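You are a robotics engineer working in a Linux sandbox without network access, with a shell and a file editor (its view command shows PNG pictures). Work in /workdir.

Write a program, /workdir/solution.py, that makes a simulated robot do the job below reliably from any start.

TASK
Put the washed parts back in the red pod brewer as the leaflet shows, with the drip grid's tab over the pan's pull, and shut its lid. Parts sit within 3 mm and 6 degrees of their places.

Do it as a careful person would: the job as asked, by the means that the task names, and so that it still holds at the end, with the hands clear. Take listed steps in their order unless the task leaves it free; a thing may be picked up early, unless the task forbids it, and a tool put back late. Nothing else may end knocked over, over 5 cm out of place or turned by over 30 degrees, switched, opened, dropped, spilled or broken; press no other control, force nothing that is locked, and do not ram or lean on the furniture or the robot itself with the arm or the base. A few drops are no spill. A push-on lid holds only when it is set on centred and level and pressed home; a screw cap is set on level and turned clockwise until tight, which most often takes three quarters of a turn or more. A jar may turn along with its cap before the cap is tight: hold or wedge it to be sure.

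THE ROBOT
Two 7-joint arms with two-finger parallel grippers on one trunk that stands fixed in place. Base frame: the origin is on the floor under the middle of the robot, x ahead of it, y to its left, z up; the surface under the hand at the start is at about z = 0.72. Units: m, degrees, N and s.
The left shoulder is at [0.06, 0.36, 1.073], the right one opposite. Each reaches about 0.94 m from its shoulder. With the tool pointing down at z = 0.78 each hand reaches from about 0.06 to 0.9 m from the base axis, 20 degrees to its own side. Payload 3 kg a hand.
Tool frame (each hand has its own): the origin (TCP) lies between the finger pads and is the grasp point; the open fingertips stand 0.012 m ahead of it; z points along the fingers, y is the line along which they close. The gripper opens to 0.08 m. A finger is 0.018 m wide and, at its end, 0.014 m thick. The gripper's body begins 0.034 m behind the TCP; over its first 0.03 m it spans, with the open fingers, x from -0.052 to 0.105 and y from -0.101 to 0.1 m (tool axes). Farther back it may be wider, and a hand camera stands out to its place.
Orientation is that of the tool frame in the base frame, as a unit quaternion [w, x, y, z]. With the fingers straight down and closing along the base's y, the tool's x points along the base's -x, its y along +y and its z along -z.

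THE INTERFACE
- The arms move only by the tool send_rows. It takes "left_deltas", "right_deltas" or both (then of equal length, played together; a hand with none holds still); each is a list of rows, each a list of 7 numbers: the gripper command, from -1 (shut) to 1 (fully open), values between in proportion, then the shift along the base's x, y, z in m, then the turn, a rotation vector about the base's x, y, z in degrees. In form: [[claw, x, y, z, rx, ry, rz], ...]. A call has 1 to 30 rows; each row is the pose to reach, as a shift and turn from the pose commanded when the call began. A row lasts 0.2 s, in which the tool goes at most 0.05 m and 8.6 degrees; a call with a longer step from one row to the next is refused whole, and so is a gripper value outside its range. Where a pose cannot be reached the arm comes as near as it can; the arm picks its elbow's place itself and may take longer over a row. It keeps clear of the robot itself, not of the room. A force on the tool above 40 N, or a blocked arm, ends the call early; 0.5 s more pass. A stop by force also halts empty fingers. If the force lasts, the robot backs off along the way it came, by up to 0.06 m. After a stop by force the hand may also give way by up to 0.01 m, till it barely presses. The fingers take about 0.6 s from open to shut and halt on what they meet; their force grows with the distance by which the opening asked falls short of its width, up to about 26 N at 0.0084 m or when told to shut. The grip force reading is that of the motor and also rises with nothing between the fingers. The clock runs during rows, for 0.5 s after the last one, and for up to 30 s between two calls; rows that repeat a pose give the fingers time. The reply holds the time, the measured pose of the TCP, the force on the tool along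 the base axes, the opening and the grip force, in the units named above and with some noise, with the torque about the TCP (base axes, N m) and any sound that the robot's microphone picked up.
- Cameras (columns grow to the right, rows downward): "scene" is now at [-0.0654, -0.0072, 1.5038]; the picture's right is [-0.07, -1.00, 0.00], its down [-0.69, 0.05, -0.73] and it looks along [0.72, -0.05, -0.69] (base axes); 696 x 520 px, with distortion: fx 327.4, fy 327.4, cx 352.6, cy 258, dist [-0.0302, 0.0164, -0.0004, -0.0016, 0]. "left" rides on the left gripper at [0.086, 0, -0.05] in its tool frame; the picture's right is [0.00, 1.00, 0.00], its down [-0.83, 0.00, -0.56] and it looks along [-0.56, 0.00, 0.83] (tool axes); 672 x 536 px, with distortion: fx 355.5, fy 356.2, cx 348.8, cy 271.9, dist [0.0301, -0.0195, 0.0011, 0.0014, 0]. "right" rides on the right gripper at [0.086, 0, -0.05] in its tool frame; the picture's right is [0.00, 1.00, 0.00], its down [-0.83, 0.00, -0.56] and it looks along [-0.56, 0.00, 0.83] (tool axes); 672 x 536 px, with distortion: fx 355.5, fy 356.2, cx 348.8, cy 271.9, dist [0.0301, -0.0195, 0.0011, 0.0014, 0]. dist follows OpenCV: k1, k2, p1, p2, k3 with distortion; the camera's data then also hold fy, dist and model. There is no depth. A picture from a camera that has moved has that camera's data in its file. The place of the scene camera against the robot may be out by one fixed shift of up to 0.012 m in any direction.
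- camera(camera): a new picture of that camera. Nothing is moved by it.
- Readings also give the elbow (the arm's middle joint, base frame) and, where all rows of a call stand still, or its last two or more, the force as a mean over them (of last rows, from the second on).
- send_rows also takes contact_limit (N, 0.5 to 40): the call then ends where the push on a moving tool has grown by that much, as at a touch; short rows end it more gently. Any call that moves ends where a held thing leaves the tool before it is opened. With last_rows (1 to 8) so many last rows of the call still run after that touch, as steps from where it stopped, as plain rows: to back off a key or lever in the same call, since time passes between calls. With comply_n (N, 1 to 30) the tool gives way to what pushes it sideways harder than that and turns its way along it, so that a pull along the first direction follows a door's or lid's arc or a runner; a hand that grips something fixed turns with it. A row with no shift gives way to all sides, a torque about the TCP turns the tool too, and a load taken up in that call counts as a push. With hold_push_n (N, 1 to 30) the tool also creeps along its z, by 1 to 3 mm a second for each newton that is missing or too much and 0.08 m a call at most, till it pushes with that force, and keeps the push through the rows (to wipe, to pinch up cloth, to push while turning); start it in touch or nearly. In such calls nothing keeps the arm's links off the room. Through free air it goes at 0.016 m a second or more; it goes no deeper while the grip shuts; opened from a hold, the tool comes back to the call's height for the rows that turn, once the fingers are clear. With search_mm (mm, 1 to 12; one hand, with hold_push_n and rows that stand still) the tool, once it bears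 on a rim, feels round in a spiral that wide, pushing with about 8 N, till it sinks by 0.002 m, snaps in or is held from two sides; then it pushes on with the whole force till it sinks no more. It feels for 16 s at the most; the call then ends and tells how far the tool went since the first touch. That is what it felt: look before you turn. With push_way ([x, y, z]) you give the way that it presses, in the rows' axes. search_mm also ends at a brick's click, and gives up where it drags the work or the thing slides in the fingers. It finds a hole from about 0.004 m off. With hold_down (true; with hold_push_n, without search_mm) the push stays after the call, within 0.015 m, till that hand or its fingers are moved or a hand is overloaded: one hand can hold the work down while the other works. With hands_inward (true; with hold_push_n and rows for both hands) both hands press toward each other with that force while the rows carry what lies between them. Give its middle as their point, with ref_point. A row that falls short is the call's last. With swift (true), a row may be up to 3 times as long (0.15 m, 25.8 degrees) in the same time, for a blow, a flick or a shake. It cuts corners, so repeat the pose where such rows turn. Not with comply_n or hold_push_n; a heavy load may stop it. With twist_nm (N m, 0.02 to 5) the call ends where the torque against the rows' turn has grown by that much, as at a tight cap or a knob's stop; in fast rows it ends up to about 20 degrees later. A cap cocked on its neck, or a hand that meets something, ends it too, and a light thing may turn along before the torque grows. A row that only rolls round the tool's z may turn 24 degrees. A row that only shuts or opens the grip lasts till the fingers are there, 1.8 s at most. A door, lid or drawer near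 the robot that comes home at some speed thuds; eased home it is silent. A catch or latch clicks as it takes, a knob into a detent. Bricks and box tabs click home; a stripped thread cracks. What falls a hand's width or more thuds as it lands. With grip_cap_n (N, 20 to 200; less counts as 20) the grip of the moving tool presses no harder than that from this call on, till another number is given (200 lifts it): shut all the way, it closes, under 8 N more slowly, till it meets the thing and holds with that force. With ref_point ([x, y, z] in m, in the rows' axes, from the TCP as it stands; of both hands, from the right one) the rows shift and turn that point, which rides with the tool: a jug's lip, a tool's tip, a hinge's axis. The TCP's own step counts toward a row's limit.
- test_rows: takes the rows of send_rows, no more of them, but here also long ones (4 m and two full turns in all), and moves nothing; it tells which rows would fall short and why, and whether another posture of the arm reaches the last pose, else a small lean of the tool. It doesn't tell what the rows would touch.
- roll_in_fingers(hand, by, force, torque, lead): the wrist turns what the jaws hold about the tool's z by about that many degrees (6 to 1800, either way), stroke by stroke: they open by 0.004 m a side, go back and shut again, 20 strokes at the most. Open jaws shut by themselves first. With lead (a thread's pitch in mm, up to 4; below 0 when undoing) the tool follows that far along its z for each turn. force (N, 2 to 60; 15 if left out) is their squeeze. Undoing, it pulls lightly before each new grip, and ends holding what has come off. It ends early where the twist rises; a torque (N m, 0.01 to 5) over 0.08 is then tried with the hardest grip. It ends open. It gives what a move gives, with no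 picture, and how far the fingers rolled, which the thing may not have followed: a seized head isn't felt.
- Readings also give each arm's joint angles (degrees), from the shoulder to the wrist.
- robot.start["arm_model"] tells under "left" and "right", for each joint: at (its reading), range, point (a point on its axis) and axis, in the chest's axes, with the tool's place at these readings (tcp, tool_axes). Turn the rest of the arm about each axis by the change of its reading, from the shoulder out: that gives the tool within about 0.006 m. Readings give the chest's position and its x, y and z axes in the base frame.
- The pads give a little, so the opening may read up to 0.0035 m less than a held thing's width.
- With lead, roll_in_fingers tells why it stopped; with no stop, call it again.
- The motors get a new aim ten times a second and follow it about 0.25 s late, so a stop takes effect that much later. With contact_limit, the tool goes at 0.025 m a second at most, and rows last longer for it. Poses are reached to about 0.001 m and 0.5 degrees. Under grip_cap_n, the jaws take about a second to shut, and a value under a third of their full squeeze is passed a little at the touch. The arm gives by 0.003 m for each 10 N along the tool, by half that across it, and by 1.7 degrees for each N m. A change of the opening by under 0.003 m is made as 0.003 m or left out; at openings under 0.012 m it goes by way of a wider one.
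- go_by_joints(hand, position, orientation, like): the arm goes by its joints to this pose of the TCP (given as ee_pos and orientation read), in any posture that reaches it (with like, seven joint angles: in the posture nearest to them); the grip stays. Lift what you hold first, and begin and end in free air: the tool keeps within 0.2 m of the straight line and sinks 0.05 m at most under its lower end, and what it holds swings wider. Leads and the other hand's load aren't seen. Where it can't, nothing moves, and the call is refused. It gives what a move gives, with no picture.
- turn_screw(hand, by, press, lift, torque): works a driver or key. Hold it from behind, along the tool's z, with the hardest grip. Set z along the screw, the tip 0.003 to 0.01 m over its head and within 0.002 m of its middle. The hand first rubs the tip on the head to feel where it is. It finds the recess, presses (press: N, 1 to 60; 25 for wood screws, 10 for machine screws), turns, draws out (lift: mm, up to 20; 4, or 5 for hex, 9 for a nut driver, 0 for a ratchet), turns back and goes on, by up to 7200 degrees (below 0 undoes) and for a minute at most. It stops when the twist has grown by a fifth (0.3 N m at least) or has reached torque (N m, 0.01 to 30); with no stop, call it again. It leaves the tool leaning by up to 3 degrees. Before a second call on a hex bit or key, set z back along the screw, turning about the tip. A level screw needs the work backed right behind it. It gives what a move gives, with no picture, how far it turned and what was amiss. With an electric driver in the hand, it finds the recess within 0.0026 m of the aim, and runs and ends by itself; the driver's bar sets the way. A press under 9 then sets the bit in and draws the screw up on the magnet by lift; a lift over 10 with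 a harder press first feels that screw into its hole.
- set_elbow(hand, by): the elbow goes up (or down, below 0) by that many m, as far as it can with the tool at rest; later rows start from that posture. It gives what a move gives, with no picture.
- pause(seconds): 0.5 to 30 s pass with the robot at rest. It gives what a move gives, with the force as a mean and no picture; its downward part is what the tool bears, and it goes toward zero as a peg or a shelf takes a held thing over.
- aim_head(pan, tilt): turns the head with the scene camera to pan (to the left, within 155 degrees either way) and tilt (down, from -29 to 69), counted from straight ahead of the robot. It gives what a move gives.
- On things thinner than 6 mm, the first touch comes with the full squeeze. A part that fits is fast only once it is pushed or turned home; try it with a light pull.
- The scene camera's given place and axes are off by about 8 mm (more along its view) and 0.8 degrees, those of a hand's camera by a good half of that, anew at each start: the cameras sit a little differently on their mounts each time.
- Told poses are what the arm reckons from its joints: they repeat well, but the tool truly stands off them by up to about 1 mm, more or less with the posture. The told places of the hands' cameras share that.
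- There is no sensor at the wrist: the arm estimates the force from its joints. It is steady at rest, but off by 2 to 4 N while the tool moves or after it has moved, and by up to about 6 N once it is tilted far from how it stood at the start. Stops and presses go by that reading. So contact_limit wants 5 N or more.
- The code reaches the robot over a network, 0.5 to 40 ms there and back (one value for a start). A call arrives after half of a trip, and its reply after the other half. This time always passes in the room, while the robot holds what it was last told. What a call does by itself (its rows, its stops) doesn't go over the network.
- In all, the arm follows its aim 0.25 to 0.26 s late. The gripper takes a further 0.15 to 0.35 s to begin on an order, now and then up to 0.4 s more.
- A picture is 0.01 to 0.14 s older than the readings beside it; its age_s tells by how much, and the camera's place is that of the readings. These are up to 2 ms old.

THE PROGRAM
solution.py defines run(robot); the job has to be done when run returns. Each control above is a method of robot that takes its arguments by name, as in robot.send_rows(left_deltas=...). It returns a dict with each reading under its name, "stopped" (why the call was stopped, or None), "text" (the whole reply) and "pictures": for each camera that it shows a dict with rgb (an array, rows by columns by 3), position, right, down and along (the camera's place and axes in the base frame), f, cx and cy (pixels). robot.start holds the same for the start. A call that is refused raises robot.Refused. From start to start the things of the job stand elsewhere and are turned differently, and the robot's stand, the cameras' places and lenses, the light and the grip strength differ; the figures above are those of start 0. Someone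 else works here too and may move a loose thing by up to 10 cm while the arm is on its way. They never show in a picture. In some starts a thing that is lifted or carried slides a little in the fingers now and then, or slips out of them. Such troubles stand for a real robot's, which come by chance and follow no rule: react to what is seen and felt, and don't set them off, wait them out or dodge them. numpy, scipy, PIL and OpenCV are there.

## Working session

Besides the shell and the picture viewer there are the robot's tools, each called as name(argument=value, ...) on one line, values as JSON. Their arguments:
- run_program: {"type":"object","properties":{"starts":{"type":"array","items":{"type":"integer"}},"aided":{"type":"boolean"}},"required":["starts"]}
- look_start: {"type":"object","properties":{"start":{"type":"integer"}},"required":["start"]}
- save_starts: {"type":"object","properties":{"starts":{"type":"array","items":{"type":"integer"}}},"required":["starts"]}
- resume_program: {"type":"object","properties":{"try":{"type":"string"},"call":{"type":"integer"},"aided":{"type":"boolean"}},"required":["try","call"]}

Start 0 reads:
time_s: 0.0
left_ee_pos: [0.6612, 0.1744, 1.1364]
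left_orientation: [0.0, 0.0, 1.0, 0.0]
left_contact_force: [0.0, 0.0, 0.0]
left_wrist_torque: [0.0, 0.0, 0.0]
left_finger_gap: 0.08
left_gripper_force: 0.1
left_joint angles: [12.3, 12.5, 5.4, 92.6, -1.2, 74.9, 17.9]
left_elbow: [0.2038, 0.3208, 1.3641]
right_ee_pos: [0.5478, -0.2983, 1.0715]
right_orientation: [0.0, 0.0, 1.0, 0.0]
right_contact_force: [0.0, 0.0, 0.0]
right_wrist_torque: [0.0, 0.0, 0.0]
right_finger_gap: 0.08
right_gripper_force: 0.0
right_joint angles: [2.5, -9.5, 4.6, 129.4, 0.9, 60.1, 6.5]
right_elbow: [0.0889, -0.3519, 1.3978]
chest position: [-0.0001, -0.0, 1.073]
chest axes: [[1.0, 0.0, 0.0], [0.0, 1.0, 0.0], [0.0, 0.0, 1.0]]
head pan, tilt: [-4.2, 43.4]
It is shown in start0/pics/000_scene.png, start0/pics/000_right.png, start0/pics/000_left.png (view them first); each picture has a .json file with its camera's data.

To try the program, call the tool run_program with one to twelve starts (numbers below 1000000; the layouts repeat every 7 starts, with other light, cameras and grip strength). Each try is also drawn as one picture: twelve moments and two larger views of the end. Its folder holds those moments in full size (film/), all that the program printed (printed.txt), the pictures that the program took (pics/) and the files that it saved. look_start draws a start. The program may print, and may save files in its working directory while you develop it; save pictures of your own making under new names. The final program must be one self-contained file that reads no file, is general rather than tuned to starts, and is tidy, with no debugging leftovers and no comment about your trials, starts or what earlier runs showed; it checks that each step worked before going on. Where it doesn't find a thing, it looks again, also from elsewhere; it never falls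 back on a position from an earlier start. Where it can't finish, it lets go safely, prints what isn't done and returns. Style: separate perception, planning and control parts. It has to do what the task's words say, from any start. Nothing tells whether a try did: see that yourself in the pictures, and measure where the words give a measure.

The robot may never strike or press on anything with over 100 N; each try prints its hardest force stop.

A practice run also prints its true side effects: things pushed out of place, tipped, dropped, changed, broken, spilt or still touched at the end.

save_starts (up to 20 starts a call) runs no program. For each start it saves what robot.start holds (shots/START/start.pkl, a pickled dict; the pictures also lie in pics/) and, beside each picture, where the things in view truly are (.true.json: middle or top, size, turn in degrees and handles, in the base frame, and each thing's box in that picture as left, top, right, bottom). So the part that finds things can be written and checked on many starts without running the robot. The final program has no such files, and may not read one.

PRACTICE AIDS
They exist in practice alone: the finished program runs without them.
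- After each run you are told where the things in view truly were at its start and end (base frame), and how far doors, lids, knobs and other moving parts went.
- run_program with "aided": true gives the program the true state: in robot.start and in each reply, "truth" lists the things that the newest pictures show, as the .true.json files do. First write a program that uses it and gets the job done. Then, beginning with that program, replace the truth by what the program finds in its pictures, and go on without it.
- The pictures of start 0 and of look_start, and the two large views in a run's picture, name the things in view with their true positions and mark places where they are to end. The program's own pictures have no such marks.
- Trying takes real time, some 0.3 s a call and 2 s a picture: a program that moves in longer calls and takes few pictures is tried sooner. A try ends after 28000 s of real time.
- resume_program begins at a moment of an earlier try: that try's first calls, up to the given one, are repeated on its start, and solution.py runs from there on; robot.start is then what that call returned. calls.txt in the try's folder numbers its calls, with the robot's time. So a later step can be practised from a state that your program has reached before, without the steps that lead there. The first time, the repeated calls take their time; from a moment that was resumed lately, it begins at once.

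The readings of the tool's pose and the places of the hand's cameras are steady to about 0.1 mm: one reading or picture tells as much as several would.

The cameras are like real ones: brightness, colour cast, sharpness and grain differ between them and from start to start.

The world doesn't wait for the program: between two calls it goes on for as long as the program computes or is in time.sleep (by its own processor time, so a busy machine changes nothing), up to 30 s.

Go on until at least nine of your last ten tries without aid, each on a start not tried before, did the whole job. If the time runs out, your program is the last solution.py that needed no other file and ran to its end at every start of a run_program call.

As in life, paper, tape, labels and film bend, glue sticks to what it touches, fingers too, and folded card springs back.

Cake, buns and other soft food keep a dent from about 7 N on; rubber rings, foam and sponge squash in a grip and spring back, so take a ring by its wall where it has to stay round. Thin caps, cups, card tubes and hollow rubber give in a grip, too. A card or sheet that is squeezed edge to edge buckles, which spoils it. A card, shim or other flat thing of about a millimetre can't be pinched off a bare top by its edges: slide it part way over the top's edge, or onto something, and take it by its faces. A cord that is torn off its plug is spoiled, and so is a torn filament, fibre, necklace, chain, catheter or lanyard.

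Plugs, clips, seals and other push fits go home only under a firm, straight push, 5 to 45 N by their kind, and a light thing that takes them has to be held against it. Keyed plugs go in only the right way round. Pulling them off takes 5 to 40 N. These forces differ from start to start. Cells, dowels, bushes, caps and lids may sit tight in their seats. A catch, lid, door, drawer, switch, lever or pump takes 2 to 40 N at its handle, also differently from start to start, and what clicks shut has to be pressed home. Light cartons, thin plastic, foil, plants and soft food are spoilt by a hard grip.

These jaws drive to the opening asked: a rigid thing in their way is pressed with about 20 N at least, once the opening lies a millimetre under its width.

```bash
cd /workdir; ls -laR . | head -50; cat start0/pics/*.json; nproc; free -g; python3 -c "import cv2, numpy, scipy; print(cv2.__version__, numpy.__version__, scipy.__version__)"
```

```text
.:
total 16
drwxr-xr-x  4 agent agent 4096 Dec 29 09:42 .
drwxr-xr-x 22 root  root  4096 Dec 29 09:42 ..
drwxr-xr-x  2 agent agent 4096 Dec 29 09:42 pics
drwxr-xr-x  3 agent agent 4096 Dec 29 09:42 start0

./pics:
total 8
drwxr-xr-x 2 agent agent 4096 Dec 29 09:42 .
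drwxr-xr-x 4 agent agent 4096 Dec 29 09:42 ..

./start0:
total 12
drwxr-xr-x 3 agent agent 4096 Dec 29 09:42 .
drwxr-xr-x 4 agent agent 4096 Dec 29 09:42 ..
drwxr-xr-x 2 agent agent 4096 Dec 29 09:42 pics

./start0/pics:
total 1392
drwxr-xr-x 2 agent agent   4096 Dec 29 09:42 .
drwxr-xr-x 3 agent agent   4096 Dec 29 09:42 ..
-rw-r--r-- 1 agent agent    273 Jan  1  1970 000_left.json
-rw-r--r-- 1 agent agent 496650 Jan  1  1970 000_left.png
-rw-r--r-- 1 agent agent    274 Jan  1  1970 000_right.json
-rw-r--r-- 1 agent agent 462145 Jan  1  1970 000_right.png
-rw-r--r-- 1 agent agent    281 Jan  1  1970 000_scene.json
-rw-r--r-- 1 agent agent 441073 Jan  1  1970 000_scene.png
{"position": [0.5751, 0.1738, 1.1865], "right": [0.0012, 1.0, 0.0003], "down": [0.8265, -0.0012, 0.5629], "along": [0.5629, -0.0005, -0.8265], "f": 355.5, "cx": 348.8, "cy": 271.9, "fy": 356.2, "dist": [0.0301, -0.0195, 0.0011, 0.0014, 0], "model": "radial", "age_s": 0.02}{"position": [0.4614, -0.2997, 1.1213], "right": [0.0005, 1.0, 0.0007], "down": [0.8262, -0.0008, 0.5634], "along": [0.5634, 0.0004, -0.8262], "f": 355.5, "cx": 348.8, "cy": 271.9, "fy": 356.2, "dist": [0.0301, -0.0195, 0.0011, 0.0014, 0], "model": "radial", "age_s": 0.049}{"position": [-0.0654, -0.0072, 1.5038], "right": [-0.0731, -0.9973, 0.0], "down": [-0.6858, 0.0502, -0.7261], "along": [0.7241, -0.0531, -0.6876], "f": 327.4, "cx": 352.6, "cy": 258.0, "fy": 327.4, "dist": [-0.0302, 0.0164, -0.0004, -0.0016, 0], "model": "radial", "age_s": 0.029}2
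               total        used        free      shared  buff/cache   available
Mem:               3           0           3           0           0           3
Swap:              0           0           0
4.12.0 2.3.5 1.16.1
```

View /workdir/start0/pics/000_scene.png

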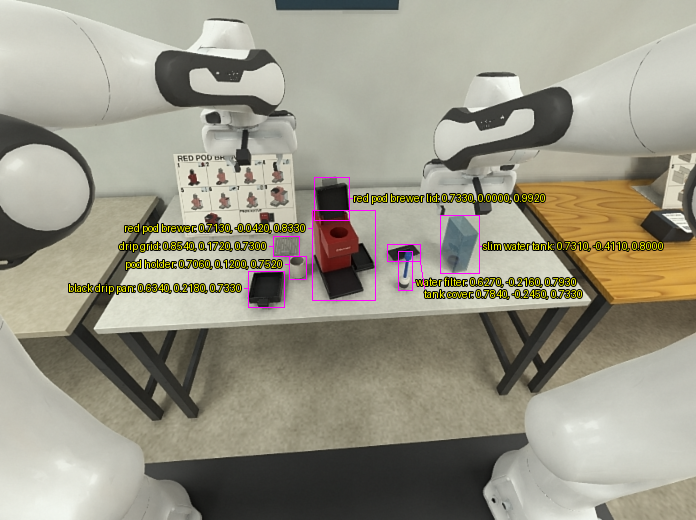

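View /workdir/start0/pics/000_right.png

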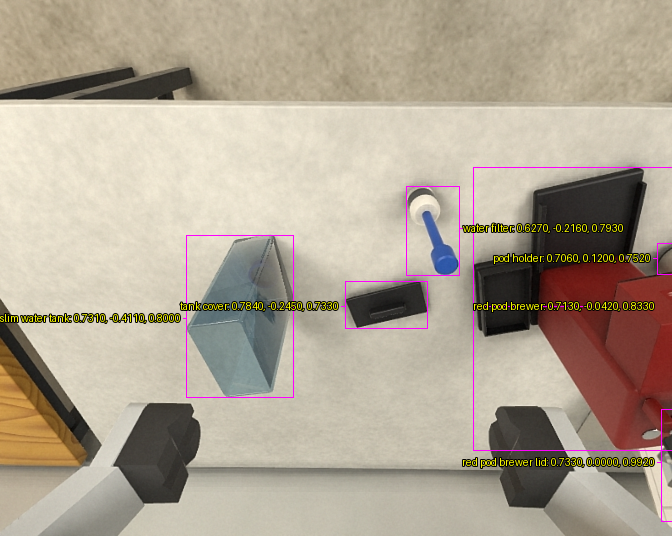

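View /workdir/start0/pics/000_left.png

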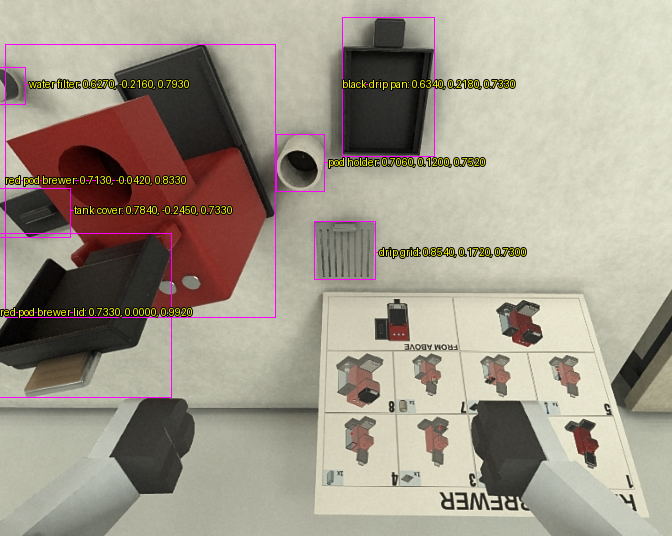

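save_starts(starts=[0,1,2,3,4,5,6,7,8,9,10,11,12,13,14,15,16,17,18,19])

```text
shots/0: start.pkl, pics/000_scene.true.json, pics/000_right.true.json, pics/000_left.true.json
shots/1: start.pkl, pics/000_scene.true.json, pics/000_right.true.json, pics/000_left.true.json
shots/2: start.pkl, pics/000_scene.true.json, pics/000_right.true.json, pics/000_left.true.json
shots/3: start.pkl, pics/000_scene.true.json, pics/000_right.true.json, pics/000_left.true.json
shots/4: start.pkl, pics/000_scene.true.json, pics/000_right.true.json, pics/000_left.true.json
shots/5: start.pkl, pics/000_scene.true.json, pics/000_right.true.json, pics/000_left.true.json
shots/6: start.pkl, pics/000_scene.true.json, pics/000_right.true.json, pics/000_left.true.json
shots/7: start.pkl, pics/000_scene.true.json, pics/000_right.true.json, pics/000_left.true.json
shots/8: start.pkl, pics/000_scene.true.json, pics/000_right.true.json, pics/000_left.true.json
shots/9: start.pkl, pics/000_scene.true.json, pics/000_right.true.json, pics/000_left.true.json
shots/10: start.pkl, pics/000_scene.true.json, pics/000_right.true.json, pics/000_left.true.json
shots/11: start.pkl, pics/000_scene.true.json, pics/000_right.true.json, pics/000_left.true.json
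shots/12: start.pkl, pics/000_scene.true.json, pics/000_right.true.json, pics/000_left.true.json
shots/13: start.pkl, pics/000_scene.true.json, pics/000_right.true.json, pics/000_left.true.json
shots/14: start.pkl, pics/000_scene.true.json, pics/000_right.true.json, pics/000_left.true.json
shots/15: start.pkl, pics/000_scene.true.json, pics/000_right.true.json, pics/000_left.true.json
shots/16: start.pkl, pics/000_scene.true.json, pics/000_right.true.json, pics/000_left.true.json
shots/17: start.pkl, pics/000_scene.true.json, pics/000_right.true.json, pics/000_left.true.json
shots/18: start.pkl, pics/000_scene.true.json, pics/000_right.true.json, pics/000_left.true.json
shots/19: start.pkl, pics/000_scene.true.json, pics/000_right.true.json, pics/000_left.true.json
```

look_start(start=1)

```text
time_s: 0.0
left_ee_pos: [0.5904, 0.2183, 1.1549]
left_orientation: [0.0, 0.0, 1.0, 0.0]
left_contact_force: [0.0, 0.0, 0.0]
left_wrist_torque: [0.0, 0.0, 0.0]
left_finger_gap: 0.0801
left_gripper_force: 0.0
left_joint angles: [8.0, -2.4, 6.9, 109.0, 0.3, 73.4, 14.7]
left_elbow: [0.126, 0.3408, 1.3919]
right_ee_pos: [0.5213, -0.2319, 1.0889]
right_orientation: [0.0, 0.0, 1.0, 0.0]
right_contact_force: [0.0, 0.0, 0.0]
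right_wrist_torque: [0.0, 0.0, 0.0]
right_finger_gap: 0.0801
right_gripper_force: 0.0
right_joint angles: [8.0, -12.7, 7.1, 130.0, 1.7, 62.6, 14.1]
right_elbow: [0.069, -0.348, 1.399]
chest position: [0.0001, 0.0001, 1.0729]
chest axes: [[1.0, 0.0, 0.0], [0.0, 1.0, 0.0], [0.0, 0.0, 1.0]]
head pan, tilt: [2.3, 42.7]
pictures: runs/002_start1/pics/000_scene.png, runs/002_start1/pics/000_right.png, runs/002_start1/pics/000_left.png
```

```bash
cd /workdir; ls shots/0 shots/0/pics; cat shots/0/pics/000_scene.true.json; echo; cat shots/0/pics/000_left.true.json; python3 -c "
import pickle
d=pickle.load(open('shots/0/start.pkl','rb'))
for k,v in d.items():
    if k=='pictures':
        for c,p in v.items(): print(c,{a:(b if a!='rgb' else b.shape) for a,b in p.items()})
    else: print(k,v)
"
```

```text
shots/0:
pics
start.pkl

shots/0/pics:
000_left.json
000_left.png
000_left.true.json
000_right.json
000_right.png
000_right.true.json
000_scene.json
000_scene.png
000_scene.true.json
{"time_s": 0.0, "things": [{"name": "red pod brewer", "centre": [0.713, -0.042, 0.833], "size": [0.184, 0.21, 0.226], "yaw": -75.0, "tilt": 0, "foot_top_z": [0.72, 0.946], "box": [312, 210, 375, 300]}, {"name": "pod holder", "centre": [0.706, 0.12, 0.752], "size": [0.051, 0.051, 0.064], "yaw": -86.0, "tilt": 0, "foot_top_z": [0.72, 0.784], "box": [289, 256, 306, 279]}, {"name": "slim water tank", "centre": [0.731, -0.411, 0.8], "size": [0.054, 0.104, 0.16], "yaw": -80.0, "tilt": 0, "foot_top_z": [0.72, 0.88], "box": [440, 215, 479, 273]}, {"name": "water filter", "centre": [0.627, -0.216, 0.793], "size": [0.032, 0.032, 0.146], "yaw": -94.0, "tilt": 0, "foot_top_z": [0.72, 0.866], "box": [398, 251, 412, 290]}, {"name": "tank cover", "centre": [0.784, -0.245, 0.733], "size": [0.056, 0.106, 0.027],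 "yaw": 18.0, "tilt": 0, "foot_top_z": [0.72, 0.747], "box": [387, 244, 420, 261]}, {"name": "black drip pan", "centre": [0.634, 0.218, 0.733], "size": [0.095, 0.135, 0.026], "yaw": -91.0, "tilt": 0, "foot_top_z": [0.72, 0.746], "box": [248, 271, 284, 307]}, {"name": "drip grid", "centre": [0.854, 0.172, 0.73], "size": [0.087, 0.102, 0.02], "yaw": -89.0, "tilt": 0, "foot_top_z": [0.72, 0.74], "box": [273, 236, 299, 256]}, {"name": "red pod brewer lid", "centre": [0.733, 0.0, 0.992], "handles": [[0.748, 0.004, 1.042]], "moves": "turns", "axis": [-0.25, 0.97, 0.0], "pivot": [0.72, -0.003, 0.939], "now": 105.0, "shut_open": [0.0, 105.0], "box": [314, 177, 349, 220]}]}
{"time_s": 0.0, "things": [{"name": "red pod brewer", "centre": [0.713, -0.042, 0.833], "size": [0.184, 0.21, 0.226], "yaw": -75.0, "tilt": 0, "foot_top_z": [0.72, 0.946], "box": [5, 44, 275, 317]}, {"name": "pod holder", "centre": [0.706, 0.12, 0.752], "size": [0.051, 0.051, 0.064], "yaw": -86.0, "tilt": 0, "foot_top_z": [0.72, 0.784], "box": [276, 134, 324, 191]}, {"name": "slim water tank", "centre": [0.731, -0.411, 0.8], "size": [0.054, 0.104, 0.16], "yaw": -80.0, "tilt": 0, "foot_top_z": [0.72, 0.88]}, {"name": "water filter", "centre": [0.627, -0.216, 0.793], "size": [0.032, 0.032, 0.146], "yaw": -94.0, "tilt": 0, "foot_top_z": [0.72, 0.866], "box": [-6, 67, 25, 104]}, {"name": "tank cover", "centre": [0.784, -0.245, 0.733], "size": [0.056, 0.106, 0.027], "yaw": 18.0, "tilt": 0, "foot_top_z": [0.72, 0.747], "box": [-1, 188, 70, 237]}, {"name": "black drip pan", "centre": [0.634, 0.218, 0.733], "size": [0.095, 0.135, 0.026], "yaw": -91.0, "tilt": 0, "foot_top_z": [0.72, 0.746], "box": [342, 17, 434, 156]}, {"name": "drip grid", "centre": [0.854, 0.172, 0.73], "size": [0.087, 0.102, 0.02], "yaw": -89.0, "tilt":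 0, "foot_top_z": [0.72, 0.74], "box": [314, 221, 375, 279]}, {"name": "red pod brewer lid", "centre": [0.733, 0.0, 0.992], "handles": [[0.748, 0.004, 1.042]], "moves": "turns", "axis": [-0.25, 0.97, 0.0], "pivot": [0.72, -0.003, 0.939], "now": 105.0, "shut_open": [0.0, 105.0], "box": [-7, 233, 171, 397]}]}stopped None
text time_s: 0.0
left_ee_pos: [0.6612, 0.1744, 1.1364]
left_orientation: [0.0, 0.0, 1.0, 0.0]
left_contact_force: [0.0, 0.0, 0.0]
left_wrist_torque: [0.0, 0.0, 0.0]
left_finger_gap: 0.08
left_gripper_force: 0.1
left_joint angles: [12.3, 12.5, 5.4, 92.6, -1.2, 74.9, 17.9]
left_elbow: [0.2038, 0.3208, 1.3641]
right_ee_pos: [0.5478, -0.2983, 1.0715]
right_orientation: [0.0, 0.0, 1.0, 0.0]
right_contact_force: [0.0, 0.0, 0.0]
right_wrist_torque: [0.0, 0.0, 0.0]
right_finger_gap: 0.08
right_gripper_force: 0.0
right_joint angles: [2.5, -9.5, 4.6, 129.4, 0.9, 60.1, 6.5]
right_elbow: [0.0889, -0.3519, 1.3978]
chest position: [-0.0001, -0.0, 1.073]
chest axes: [[1.0, 0.0, 0.0], [0.0, 1.0, 0.0], [0.0, 0.0, 1.0]]
head pan, tilt: [-4.2, 43.4]
time_s 0.0
left_ee_pos [0.6612, 0.1744, 1.1364]
left_orientation [0.0, 0.0, 1.0, 0.0]
left_contact_force [0.0, 0.0, 0.0]
left_wrist_torque [0.0, 0.0, 0.0]
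left_finger_gap 0.08
left_gripper_force 0.1
left_joint angles [12.3, 12.5, 5.4, 92.6, -1.2, 74.9, 17.9]
left_elbow [0.2038, 0.3208, 1.3641]
right_ee_pos [0.5478, -0.2983, 1.0715]
right_orientation [0.0, 0.0, 1.0, 0.0]
right_contact_force [0.0, 0.0, 0.0]
right_wrist_torque [0.0, 0.0, 0.0]
right_finger_gap 0.08
right_gripper_force 0.0
right_joint angles [2.5, -9.5, 4.6, 129.4, 0.9, 60.1, 6.5]
right_elbow [0.0889, -0.3519, 1.3978]
chest position [-0.0001, -0.0, 1.073]
chest axes [[1.0, 0.0, 0.0], [0.0, 1.0, 0.0], [0.0, 0.0, 1.0]]
head pan, tilt [-4.2, 43.4]
scene {'position': array([-0.0654, -0.0072,  1.5038]), 'right': array([-0.0731, -0.9973,  0.    ]), 'down': array([-0.6858,  0.0502, -0.7261]), 'along': array([ 0.7241, -0.0531, -0.6876]), 'f': 327.4, 'cx': 352.6, 'cy': 258.0, 'fy': 327.4, 'dist': array([-0.0302,  0.0164, -0.0004, -0.0016,  0.    ]), 'model': 'radial', 'age_s': 0.029, 'rgb': (520, 696, 3)}
right {'position': array([ 0.4614, -0.2997,  1.1213]), 'right': array([5.e-04, 1.e+00, 7.e-04]), 'down': array([ 8.262e-01, -8.000e-04,  5.634e-01]), 'along': array([ 5.634e-01,  4.000e-04, -8.262e-01]), 'f': 355.5, 'cx': 348.8, 'cy': 271.9, 'fy': 356.2, 'dist': array([ 0.0301, -0.0195,  0.0011,  0.0014,  0.    ]), 'model': 'radial', 'age_s': 0.049, 'rgb': (536, 672, 3)}
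left {'position': array([0.5751, 0.1738, 1.1865]), 'right': array([1.2e-03, 1.0e+00, 3.0e-04]), 'down': array([ 0.8265, -0.0012,  0.5629]), 'along': array([ 5.629e-01, -5.000e-04, -8.265e-01]), 'f': 355.5, 'cx': 348.8, 'cy': 271.9, 'fy': 356.2, 'dist': array([ 0.0301, -0.0195,  0.0011,  0.0014,  0.    ]), 'model': 'radial', 'age_s': 0.02, 'rgb': (536, 672, 3)}
arm_model {'left': {'at': [12.33, 12.52, 5.43, 92.61, -1.22, 74.92, 17.94], 'range': [[-164.0, 164.0], [-99.0, 99.0], [-164.0, 164.0], [6.0, 174.0], [-164.0, 164.0], [-33.0, 179.0], [-209.0, 119.0]], 'point': [[0.06, 0.36, 0.0], [0.06, 0.36, 0.0], [0.1269, 0.3454, 0.3085], [0.2036, 0.3206, 0.2907], [0.5773, 0.2014, 0.2705], [0.5773, 0.2014, 0.2705], [0.661, 0.1743, 0.1635]], 'axis': [[0.0, 0.0, -1.0], [0.2136, 0.9769, 0.0], [-0.2118, 0.0463, -0.9762], [0.3029, 0.9528, -0.0205], [-0.9186, 0.2976, 0.26], [0.3082, 0.9513, 0.0], [-0.0001, 0.0, 1.0]], 'slides': [False, False, False, False, False, False, False], 'tcp': [0.661, 0.1743, 0.0635], 'tool_axes': [[-1.0, 0.0002, -0.0001], [0.0002, 1.0, 0.0], [0.0001, 0.0, -1.0]]}, 'right': {'at': [2.46, -9.48, 4.56, 129.36, 0.89, 60.06, 6.47], 'range': [[-164.0, 164.0], [-99.0, 99.0], [-164.0, 164.0], [6.0, 174.0], [-164.0, 164.0], [-33.0, 179.0], [-209.0, 119.0]], 'point': [[0.06, -0.36, 0.0], [0.06, -0.36, 0.0], [0.008, -0.3622, 0.3117], [0.0888, -0.3522, 0.3252], [0.4602, -0.3085, 0.2053], [0.4602, -0.3085, 0.2053], [0.5477, -0.2985, 0.0984]], 'axis': [[0.0, 0.0, 1.0], [-0.0428, 0.9991, 0.0], [-0.1646, -0.0071, 0.9863], [-0.121, 0.9926, -0.0131], [0.8613, 0.0984, -0.4985], [-0.1133, 0.9936, 0.0003], [0.0006, 0.0004, -1.0]], 'slides': [False, False, False, False, False, False, False], 'tcp': [0.5478, -0.2984, -0.0016], 'tool_axes': [[-1.0, -0.0006, -0.0006], [-0.0006, 1.0, 0.0004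], [0.0006, 0.0004, -1.0]]}}
```

View /workdir/runs/002_start1/pics/000_scene.png

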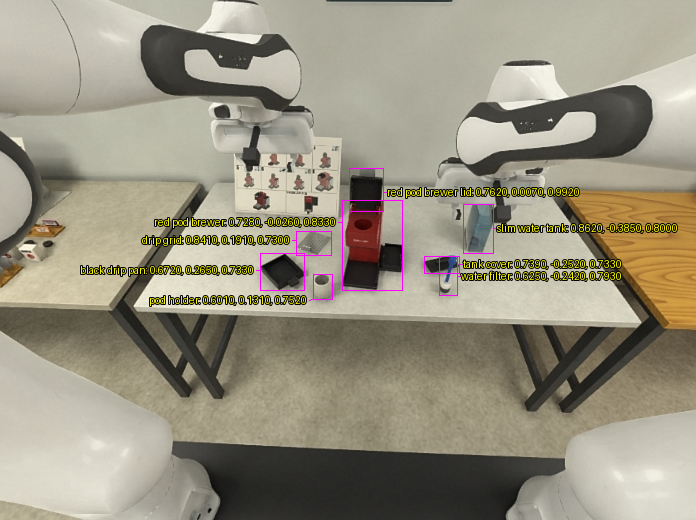

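```bash
cd /workdir; mkdir -p dev; cat > dev/tab.py <<'E'
import json,pickle,sys
for s in range(20):
    th={}
    for c in ['scene','left','right']:
        for t in json.load(open(f'shots/{s}/pics/000_{c}.true.json'))['things']: th[t['name']]=t
    d=pickle.load(open(f'shots/{s}/start.pkl','rb'))
    print('start',s,d['left_ee_pos'],d['right_ee_pos'],d['pictures']['left']['f'],d['pictures']['left']['rgb'].shape,d['pictures']['scene']['f'],d['pictures']['scene']['rgb'].shape)
    if s<9:
      for n,t in th.items():
        print('   ',n,{k:v for k,v in t.items() if k not in('name','box','tilt','moves','shut_open')})
E
python3 dev/tab.py
python3 -c "
from PIL import Image
ims=[Image.open(f'/workdir/shots/{s}/pics/000_scene.png').crop((130,110,570,350)).resize((880,480),Image.LANCZOS) for s in range(8)]
W=Image.new('RGB',(1760,1920))
for i,m in enumerate(ims): W.paste(m,((i%2)*880,(i//2)*480))
W.save('/workdir/dev/m.png')"
```

```text
start 0 [0.6612, 0.1744, 1.1364] [0.5478, -0.2983, 1.0715] 355.5 (536, 672, 3) 327.4 (520, 696, 3)
    red pod brewer {'centre': [0.713, -0.042, 0.833], 'size': [0.184, 0.21, 0.226], 'yaw': -75.0, 'foot_top_z': [0.72, 0.946]}
    pod holder {'centre': [0.706, 0.12, 0.752], 'size': [0.051, 0.051, 0.064], 'yaw': -86.0, 'foot_top_z': [0.72, 0.784]}
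    slim water tank {'centre': [0.731, -0.411, 0.8], 'size': [0.054, 0.104, 0.16], 'yaw': -80.0, 'foot_top_z': [0.72, 0.88]}
    water filter {'centre': [0.627, -0.216, 0.793], 'size': [0.032, 0.032, 0.146], 'yaw': -94.0, 'foot_top_z': [0.72, 0.866]}
    tank cover {'centre': [0.784, -0.245, 0.733], 'size': [0.056, 0.106, 0.027], 'yaw': 18.0, 'foot_top_z': [0.72, 0.747]}
    black drip pan {'centre': [0.634, 0.218, 0.733], 'size': [0.095, 0.135, 0.026], 'yaw': -91.0, 'foot_top_z': [0.72, 0.746]}
    drip grid {'centre': [0.854, 0.172, 0.73], 'size': [0.087, 0.102, 0.02], 'yaw': -89.0, 'foot_top_z': [0.72, 0.74]}
    red pod brewer lid {'centre': [0.733, 0.0, 0.992], 'handles': [[0.748, 0.004, 1.042]], 'axis': [-0.25, 0.97, 0.0], 'pivot': [0.72, -0.003, 0.939], 'now': 105.0}
start 1 [0.5904, 0.2183, 1.1549] [0.5213, -0.2319, 1.0889] 355.5 (536, 672, 3) 327.3 (520, 696, 3)
    red pod brewer {'centre': [0.728, -0.026, 0.833], 'size': [0.184, 0.21, 0.226], 'yaw': -96.0, 'foot_top_z': [0.72, 0.946]}
    pod holder {'centre': [0.601, 0.131, 0.752], 'size': [0.051, 0.051, 0.064], 'yaw': -106.0, 'foot_top_z': [0.72, 0.784]}
    slim water tank {'centre': [0.862, -0.385, 0.8], 'size': [0.054, 0.104, 0.16], 'yaw': -93.0, 'foot_top_z': [0.72, 0.88]}
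    water filter {'centre': [0.625, -0.242, 0.793], 'size': [0.032, 0.032, 0.146], 'yaw': -53.0, 'foot_top_z': [0.72, 0.866]}
    tank cover {'centre': [0.739, -0.252, 0.733], 'size': [0.056, 0.106, 0.027], 'yaw': 19.0, 'foot_top_z': [0.72, 0.747]}
    black drip pan {'centre': [0.672, 0.265, 0.733], 'size': [0.095, 0.135, 0.026], 'yaw': -47.0, 'foot_top_z': [0.72, 0.746]}
    drip grid {'centre': [0.841, 0.191, 0.73], 'size': [0.087, 0.102, 0.02], 'yaw': -114.0, 'foot_top_z': [0.72, 0.74]}
    red pod brewer lid {'centre': [0.762, 0.007, 0.992], 'handles': [[0.777, 0.005, 1.042]], 'axis': [0.11, 0.99, 0.0], 'pivot': [0.749, 0.008, 0.939], 'now': 105.0}
start 2 [0.6123, 0.2312, 1.0726] [0.5246, -0.2543, 1.0718] 355.5 (536, 672, 3) 283.4 (520, 696, 3)
    red pod brewer {'centre': [0.679, -0.072, 0.833], 'size': [0.184, 0.21, 0.226], 'yaw': -102.0, 'foot_top_z': [0.72, 0.946]}
    pod holder {'centre': [0.588, 0.085, 0.752], 'size': [0.051, 0.051, 0.064], 'yaw': -95.0, 'foot_top_z': [0.72, 0.784]}
    slim water tank {'centre': [0.896, -0.402, 0.8], 'size': [0.054, 0.104, 0.16], 'yaw': -109.0, 'foot_top_z': [0.72, 0.88]}
    water filter {'centre': [0.643, -0.306, 0.793], 'size': [0.032, 0.032, 0.146], 'yaw': -77.0, 'foot_top_z': [0.72, 0.866]}
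    tank cover {'centre': [0.759, -0.269, 0.733], 'size': [0.056, 0.106, 0.027], 'yaw': 14.0, 'foot_top_z': [0.72, 0.747]}
    black drip pan {'centre': [0.739, 0.191, 0.733], 'size': [0.095, 0.135, 0.026], 'yaw': -99.0, 'foot_top_z': [0.72, 0.746]}
    drip grid {'centre': [0.833, 0.331, 0.73], 'size': [0.087, 0.102, 0.02], 'yaw': -62.0, 'foot_top_z': [0.72, 0.74]}
    red pod brewer lid {'centre': [0.716, -0.043, 0.992], 'handles': [[0.731, -0.046, 1.042]], 'axis': [0.2, 0.98, 0.0], 'pivot': [0.703, -0.041, 0.939], 'now': 105.0}
start 3 [0.5866, 0.1242, 1.1553] [0.5344, -0.3251, 1.141] 355.5 (536, 672, 3) 277.5 (520, 696, 3)
    red pod brewer {'centre': [0.695, -0.084, 0.833], 'size': [0.184, 0.21, 0.226], 'yaw': -98.0, 'foot_top_z': [0.72, 0.946]}
    pod holder {'centre': [0.621, 0.108, 0.752], 'size': [0.051, 0.051, 0.064], 'yaw': -101.0, 'foot_top_z': [0.72, 0.784]}
    slim water tank {'centre': [0.725, -0.427, 0.8], 'size': [0.054, 0.104, 0.16], 'yaw': -71.0, 'foot_top_z': [0.72, 0.88]}
    water filter {'centre': [0.663, -0.326, 0.793], 'size': [0.032, 0.032, 0.146], 'yaw': -111.0, 'foot_top_z': [0.72, 0.866]}
    tank cover {'centre': [0.839, -0.3, 0.733], 'size': [0.056, 0.106, 0.027], 'yaw': 5.0, 'foot_top_z': [0.72, 0.747]}
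    black drip pan {'centre': [0.764, 0.122, 0.733], 'size': [0.095, 0.135, 0.026], 'yaw': -104.0, 'foot_top_z': [0.72, 0.746]}
    drip grid {'centre': [0.894, 0.28, 0.73], 'size': [0.087, 0.102, 0.02], 'yaw': -85.0, 'foot_top_z': [0.72, 0.74]}
    red pod brewer lid {'centre': [0.73, -0.053, 0.992], 'handles': [[0.745, -0.055, 1.042]], 'axis': [0.14, 0.99, 0.0], 'pivot': [0.717, -0.051, 0.939], 'now': 105.0}
start 4 [0.5772, 0.1255, 1.0911] [0.511, -0.2408, 1.098] 355.5 (536, 672, 3) 278.3 (520, 696, 3)
    red pod brewer {'centre': [0.714, -0.038, 0.833], 'size': [0.184, 0.21, 0.226], 'yaw': -78.0, 'foot_top_z': [0.72, 0.946]}
    pod holder {'centre': [0.733, 0.121, 0.752], 'size': [0.051, 0.051, 0.064], 'yaw': -91.0, 'foot_top_z': [0.72, 0.784]}
    slim water tank {'centre': [0.835, -0.437, 0.8], 'size': [0.054, 0.104, 0.16], 'yaw': -80.0, 'foot_top_z': [0.72, 0.88]}
    water filter {'centre': [0.717, -0.214, 0.793], 'size': [0.032, 0.032, 0.146], 'yaw': -69.0, 'foot_top_z': [0.72, 0.866]}
    tank cover {'centre': [0.915, -0.229, 0.733], 'size': [0.056, 0.106, 0.027], 'yaw': -3.0, 'foot_top_z': [0.72, 0.747]}
    black drip pan {'centre': [0.679, 0.223, 0.733], 'size': [0.095, 0.135, 0.026], 'yaw': -91.0, 'foot_top_z': [0.72, 0.746]}
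    drip grid {'centre': [0.84, 0.257, 0.73], 'size': [0.087, 0.102, 0.02], 'yaw': -65.0, 'foot_top_z': [0.72, 0.74]}
    red pod brewer lid {'centre': [0.736, 0.004, 0.992], 'handles': [[0.751, 0.007, 1.042]], 'axis': [-0.21, 0.98, 0.0], 'pivot': [0.723, 0.001, 0.939], 'now': 105.0}
start 5 [0.6127, 0.184, 1.051] [0.5725, -0.3887, 1.1059] 355.5 (536, 672, 3) 338.1 (520, 696, 3)
    red pod brewer {'centre': [0.704, -0.041, 0.833], 'size': [0.184, 0.21, 0.226], 'yaw': -74.0, 'foot_top_z': [0.72, 0.946]}
    pod holder {'centre': [0.632, 0.13, 0.752], 'size': [0.051, 0.051, 0.064], 'yaw': -78.0, 'foot_top_z': [0.72, 0.784]}
    slim water tank {'centre': [0.868, -0.406, 0.8], 'size': [0.054, 0.104, 0.16], 'yaw': -82.0, 'foot_top_z': [0.72, 0.88]}
    water filter {'centre': [0.666, -0.281, 0.793], 'size': [0.032, 0.032, 0.146], 'yaw': -121.0, 'foot_top_z': [0.72, 0.866]}
    tank cover {'centre': [0.775, -0.283, 0.733], 'size': [0.056, 0.106, 0.027], 'yaw': -26.0, 'foot_top_z': [0.72, 0.747]}
    black drip pan {'centre': [0.648, 0.262, 0.733], 'size': [0.095, 0.135, 0.026], 'yaw': -104.0, 'foot_top_z': [0.72, 0.746]}
    drip grid {'centre': [0.83, 0.17, 0.73], 'size': [0.087, 0.102, 0.02], 'yaw': -73.0, 'foot_top_z': [0.72, 0.74]}
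    red pod brewer lid {'centre': [0.723, 0.002, 0.992], 'handles': [[0.738, 0.006, 1.042]], 'axis': [-0.27, 0.96, 0.0], 'pivot': [0.71, -0.002, 0.939], 'now': 105.0}
start 6 [0.5607, 0.1693, 1.0627] [0.4537, -0.2473, 1.1453] 355.5 (536, 672, 3) 353.6 (520, 696, 3)
    red pod brewer {'centre': [0.684, -0.066, 0.833], 'size': [0.184, 0.21, 0.226], 'yaw': -71.0, 'foot_top_z': [0.72, 0.946]}
    pod holder {'centre': [0.701, 0.114, 0.752], 'size': [0.051, 0.051, 0.064], 'yaw': -90.0, 'foot_top_z': [0.72, 0.784]}
    slim water tank {'centre': [0.728, -0.404, 0.8], 'size': [0.054, 0.104, 0.16], 'yaw': -83.0, 'foot_top_z': [0.72, 0.88]}
    water filter {'centre': [0.724, -0.275, 0.793], 'size': [0.032, 0.032, 0.146], 'yaw': -65.0, 'foot_top_z': [0.72, 0.866]}
    tank cover {'centre': [0.843, -0.29, 0.733], 'size': [0.056, 0.106, 0.027], 'yaw': -10.0, 'foot_top_z': [0.72, 0.747]}
    black drip pan {'centre': [0.632, 0.22, 0.733], 'size': [0.095, 0.135, 0.026], 'yaw': -85.0, 'foot_top_z': [0.72, 0.746]}
    drip grid {'centre': [0.826, 0.32, 0.73], 'size': [0.087, 0.102, 0.02], 'yaw': -94.0, 'foot_top_z': [0.72, 0.74]}
    red pod brewer lid {'centre': [0.701, -0.022, 0.992], 'handles': [[0.715, -0.017, 1.042]], 'axis': [-0.33, 0.94, 0.0], 'pivot': [0.688, -0.026, 0.939], 'now': 105.0}
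start 7 [0.5376, 0.1308, 1.0693] [0.5529, -0.3299, 1.1566] 355.5 (536, 672, 3) 279.3 (520, 696, 3)
    red pod brewer {'centre': [0.713, -0.042, 0.833], 'size': [0.184, 0.21, 0.226], 'yaw': -75.0, 'foot_top_z': [0.72, 0.946]}
    pod holder {'centre': [0.706, 0.12, 0.752], 'size': [0.051, 0.051, 0.064], 'yaw': -86.0, 'foot_top_z': [0.72, 0.784]}
    slim water tank {'centre': [0.731, -0.411, 0.8], 'size': [0.054, 0.104, 0.16], 'yaw': -80.0, 'foot_top_z': [0.72, 0.88]}
    water filter {'centre': [0.627, -0.216, 0.793], 'size': [0.032, 0.032, 0.146], 'yaw': -94.0, 'foot_top_z': [0.72, 0.866]}
    tank cover {'centre': [0.784, -0.245, 0.733], 'size': [0.056, 0.106, 0.027], 'yaw': 18.0, 'foot_top_z': [0.72, 0.747]}
    black drip pan {'centre': [0.634, 0.218, 0.733], 'size': [0.095, 0.135, 0.026], 'yaw': -91.0, 'foot_top_z': [0.72, 0.746]}
    drip grid {'centre': [0.854, 0.172, 0.73], 'size': [0.087, 0.102, 0.02], 'yaw': -89.0, 'foot_top_z': [0.72, 0.74]}
    red pod brewer lid {'centre': [0.733, 0.0, 0.992], 'handles': [[0.748, 0.004, 1.042]], 'axis': [-0.25, 0.97, 0.0], 'pivot': [0.72, -0.003, 0.939], 'now': 105.0}
start 8 [0.6039, 0.1562, 1.1097] [0.538, -0.369, 1.0731] 355.5 (536, 672, 3) 296.3 (520, 696, 3)
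    red pod brewer {'centre': [0.728, -0.026, 0.833], 'size': [0.184, 0.21, 0.226], 'yaw': -96.0, 'foot_top_z': [0.72, 0.946]}
    pod holder {'centre': [0.601, 0.131, 0.752], 'size': [0.051, 0.051, 0.064], 'yaw': -106.0, 'foot_top_z': [0.72, 0.784]}
    slim water tank {'centre': [0.862, -0.385, 0.8], 'size': [0.054, 0.104, 0.16], 'yaw': -93.0, 'foot_top_z': [0.72, 0.88]}
    water filter {'centre': [0.625, -0.242, 0.793], 'size': [0.032, 0.032, 0.146], 'yaw': -53.0, 'foot_top_z': [0.72, 0.866]}
    tank cover {'centre': [0.739, -0.252, 0.733], 'size': [0.056, 0.106, 0.027], 'yaw': 19.0, 'foot_top_z': [0.72, 0.747]}
    black drip pan {'centre': [0.672, 0.265, 0.733], 'size': [0.095, 0.135, 0.026], 'yaw': -47.0, 'foot_top_z': [0.72, 0.746]}
    drip grid {'centre': [0.841, 0.191, 0.73], 'size': [0.087, 0.102, 0.02], 'yaw': -114.0, 'foot_top_z': [0.72, 0.74]}
    red pod brewer lid {'centre': [0.762, 0.007, 0.992], 'handles': [[0.777, 0.005, 1.042]], 'axis': [0.11, 0.99, 0.0], 'pivot': [0.749, 0.008, 0.939], 'now': 105.0}
start 9 [0.5053, 0.1053, 1.0604] [0.5073, -0.2327, 1.1509] 355.5 (536, 672, 3) 297.2 (520, 696, 3)
start 10 [0.4972, 0.1512, 1.0946] [0.548, -0.3736, 1.0708] 355.5 (536, 672, 3) 301.9 (520, 696, 3)
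start 11 [0.5061, 0.1593, 1.1009] [0.5857, -0.2614, 1.112] 355.5 (536, 672, 3) 359.2 (520, 696, 3)
start 12 [0.5486, 0.1518, 1.1148] [0.5613, -0.3081, 1.1382] 355.5 (536, 672, 3) 285.1 (520, 696, 3)
start 13 [0.6363, 0.2369, 1.0941] [0.4913, -0.2173, 1.1093] 355.5 (536, 672, 3) 296.6 (520, 696, 3)
start 14 [0.5738, 0.1492, 1.1219] [0.4996, -0.3262, 1.0659] 355.5 (536, 672, 3) 343.6 (520, 696, 3)
start 15 [0.4916, 0.1591, 1.1293] [0.4456, -0.2626, 1.1153] 355.5 (536, 672, 3) 292.7 (520, 696, 3)
start 16 [0.5061, 0.1759, 1.1087] [0.5478, -0.3749, 1.0553] 355.5 (536, 672, 3) 280.5 (520, 696, 3)
start 17 [0.6033, 0.197, 1.1363] [0.4949, -0.3104, 1.0806] 355.5 (536, 672, 3) 348.1 (520, 696, 3)
start 18 [0.5093, 0.1872, 1.0885] [0.4866, -0.2418, 1.0924] 355.5 (536, 672, 3) 324.0 (520, 696, 3)
start 19 [0.5748, 0.2081, 1.1422] [0.4593, -0.2572, 1.1561] 355.5 (536, 672, 3) 323.4 (520, 696, 3)
```

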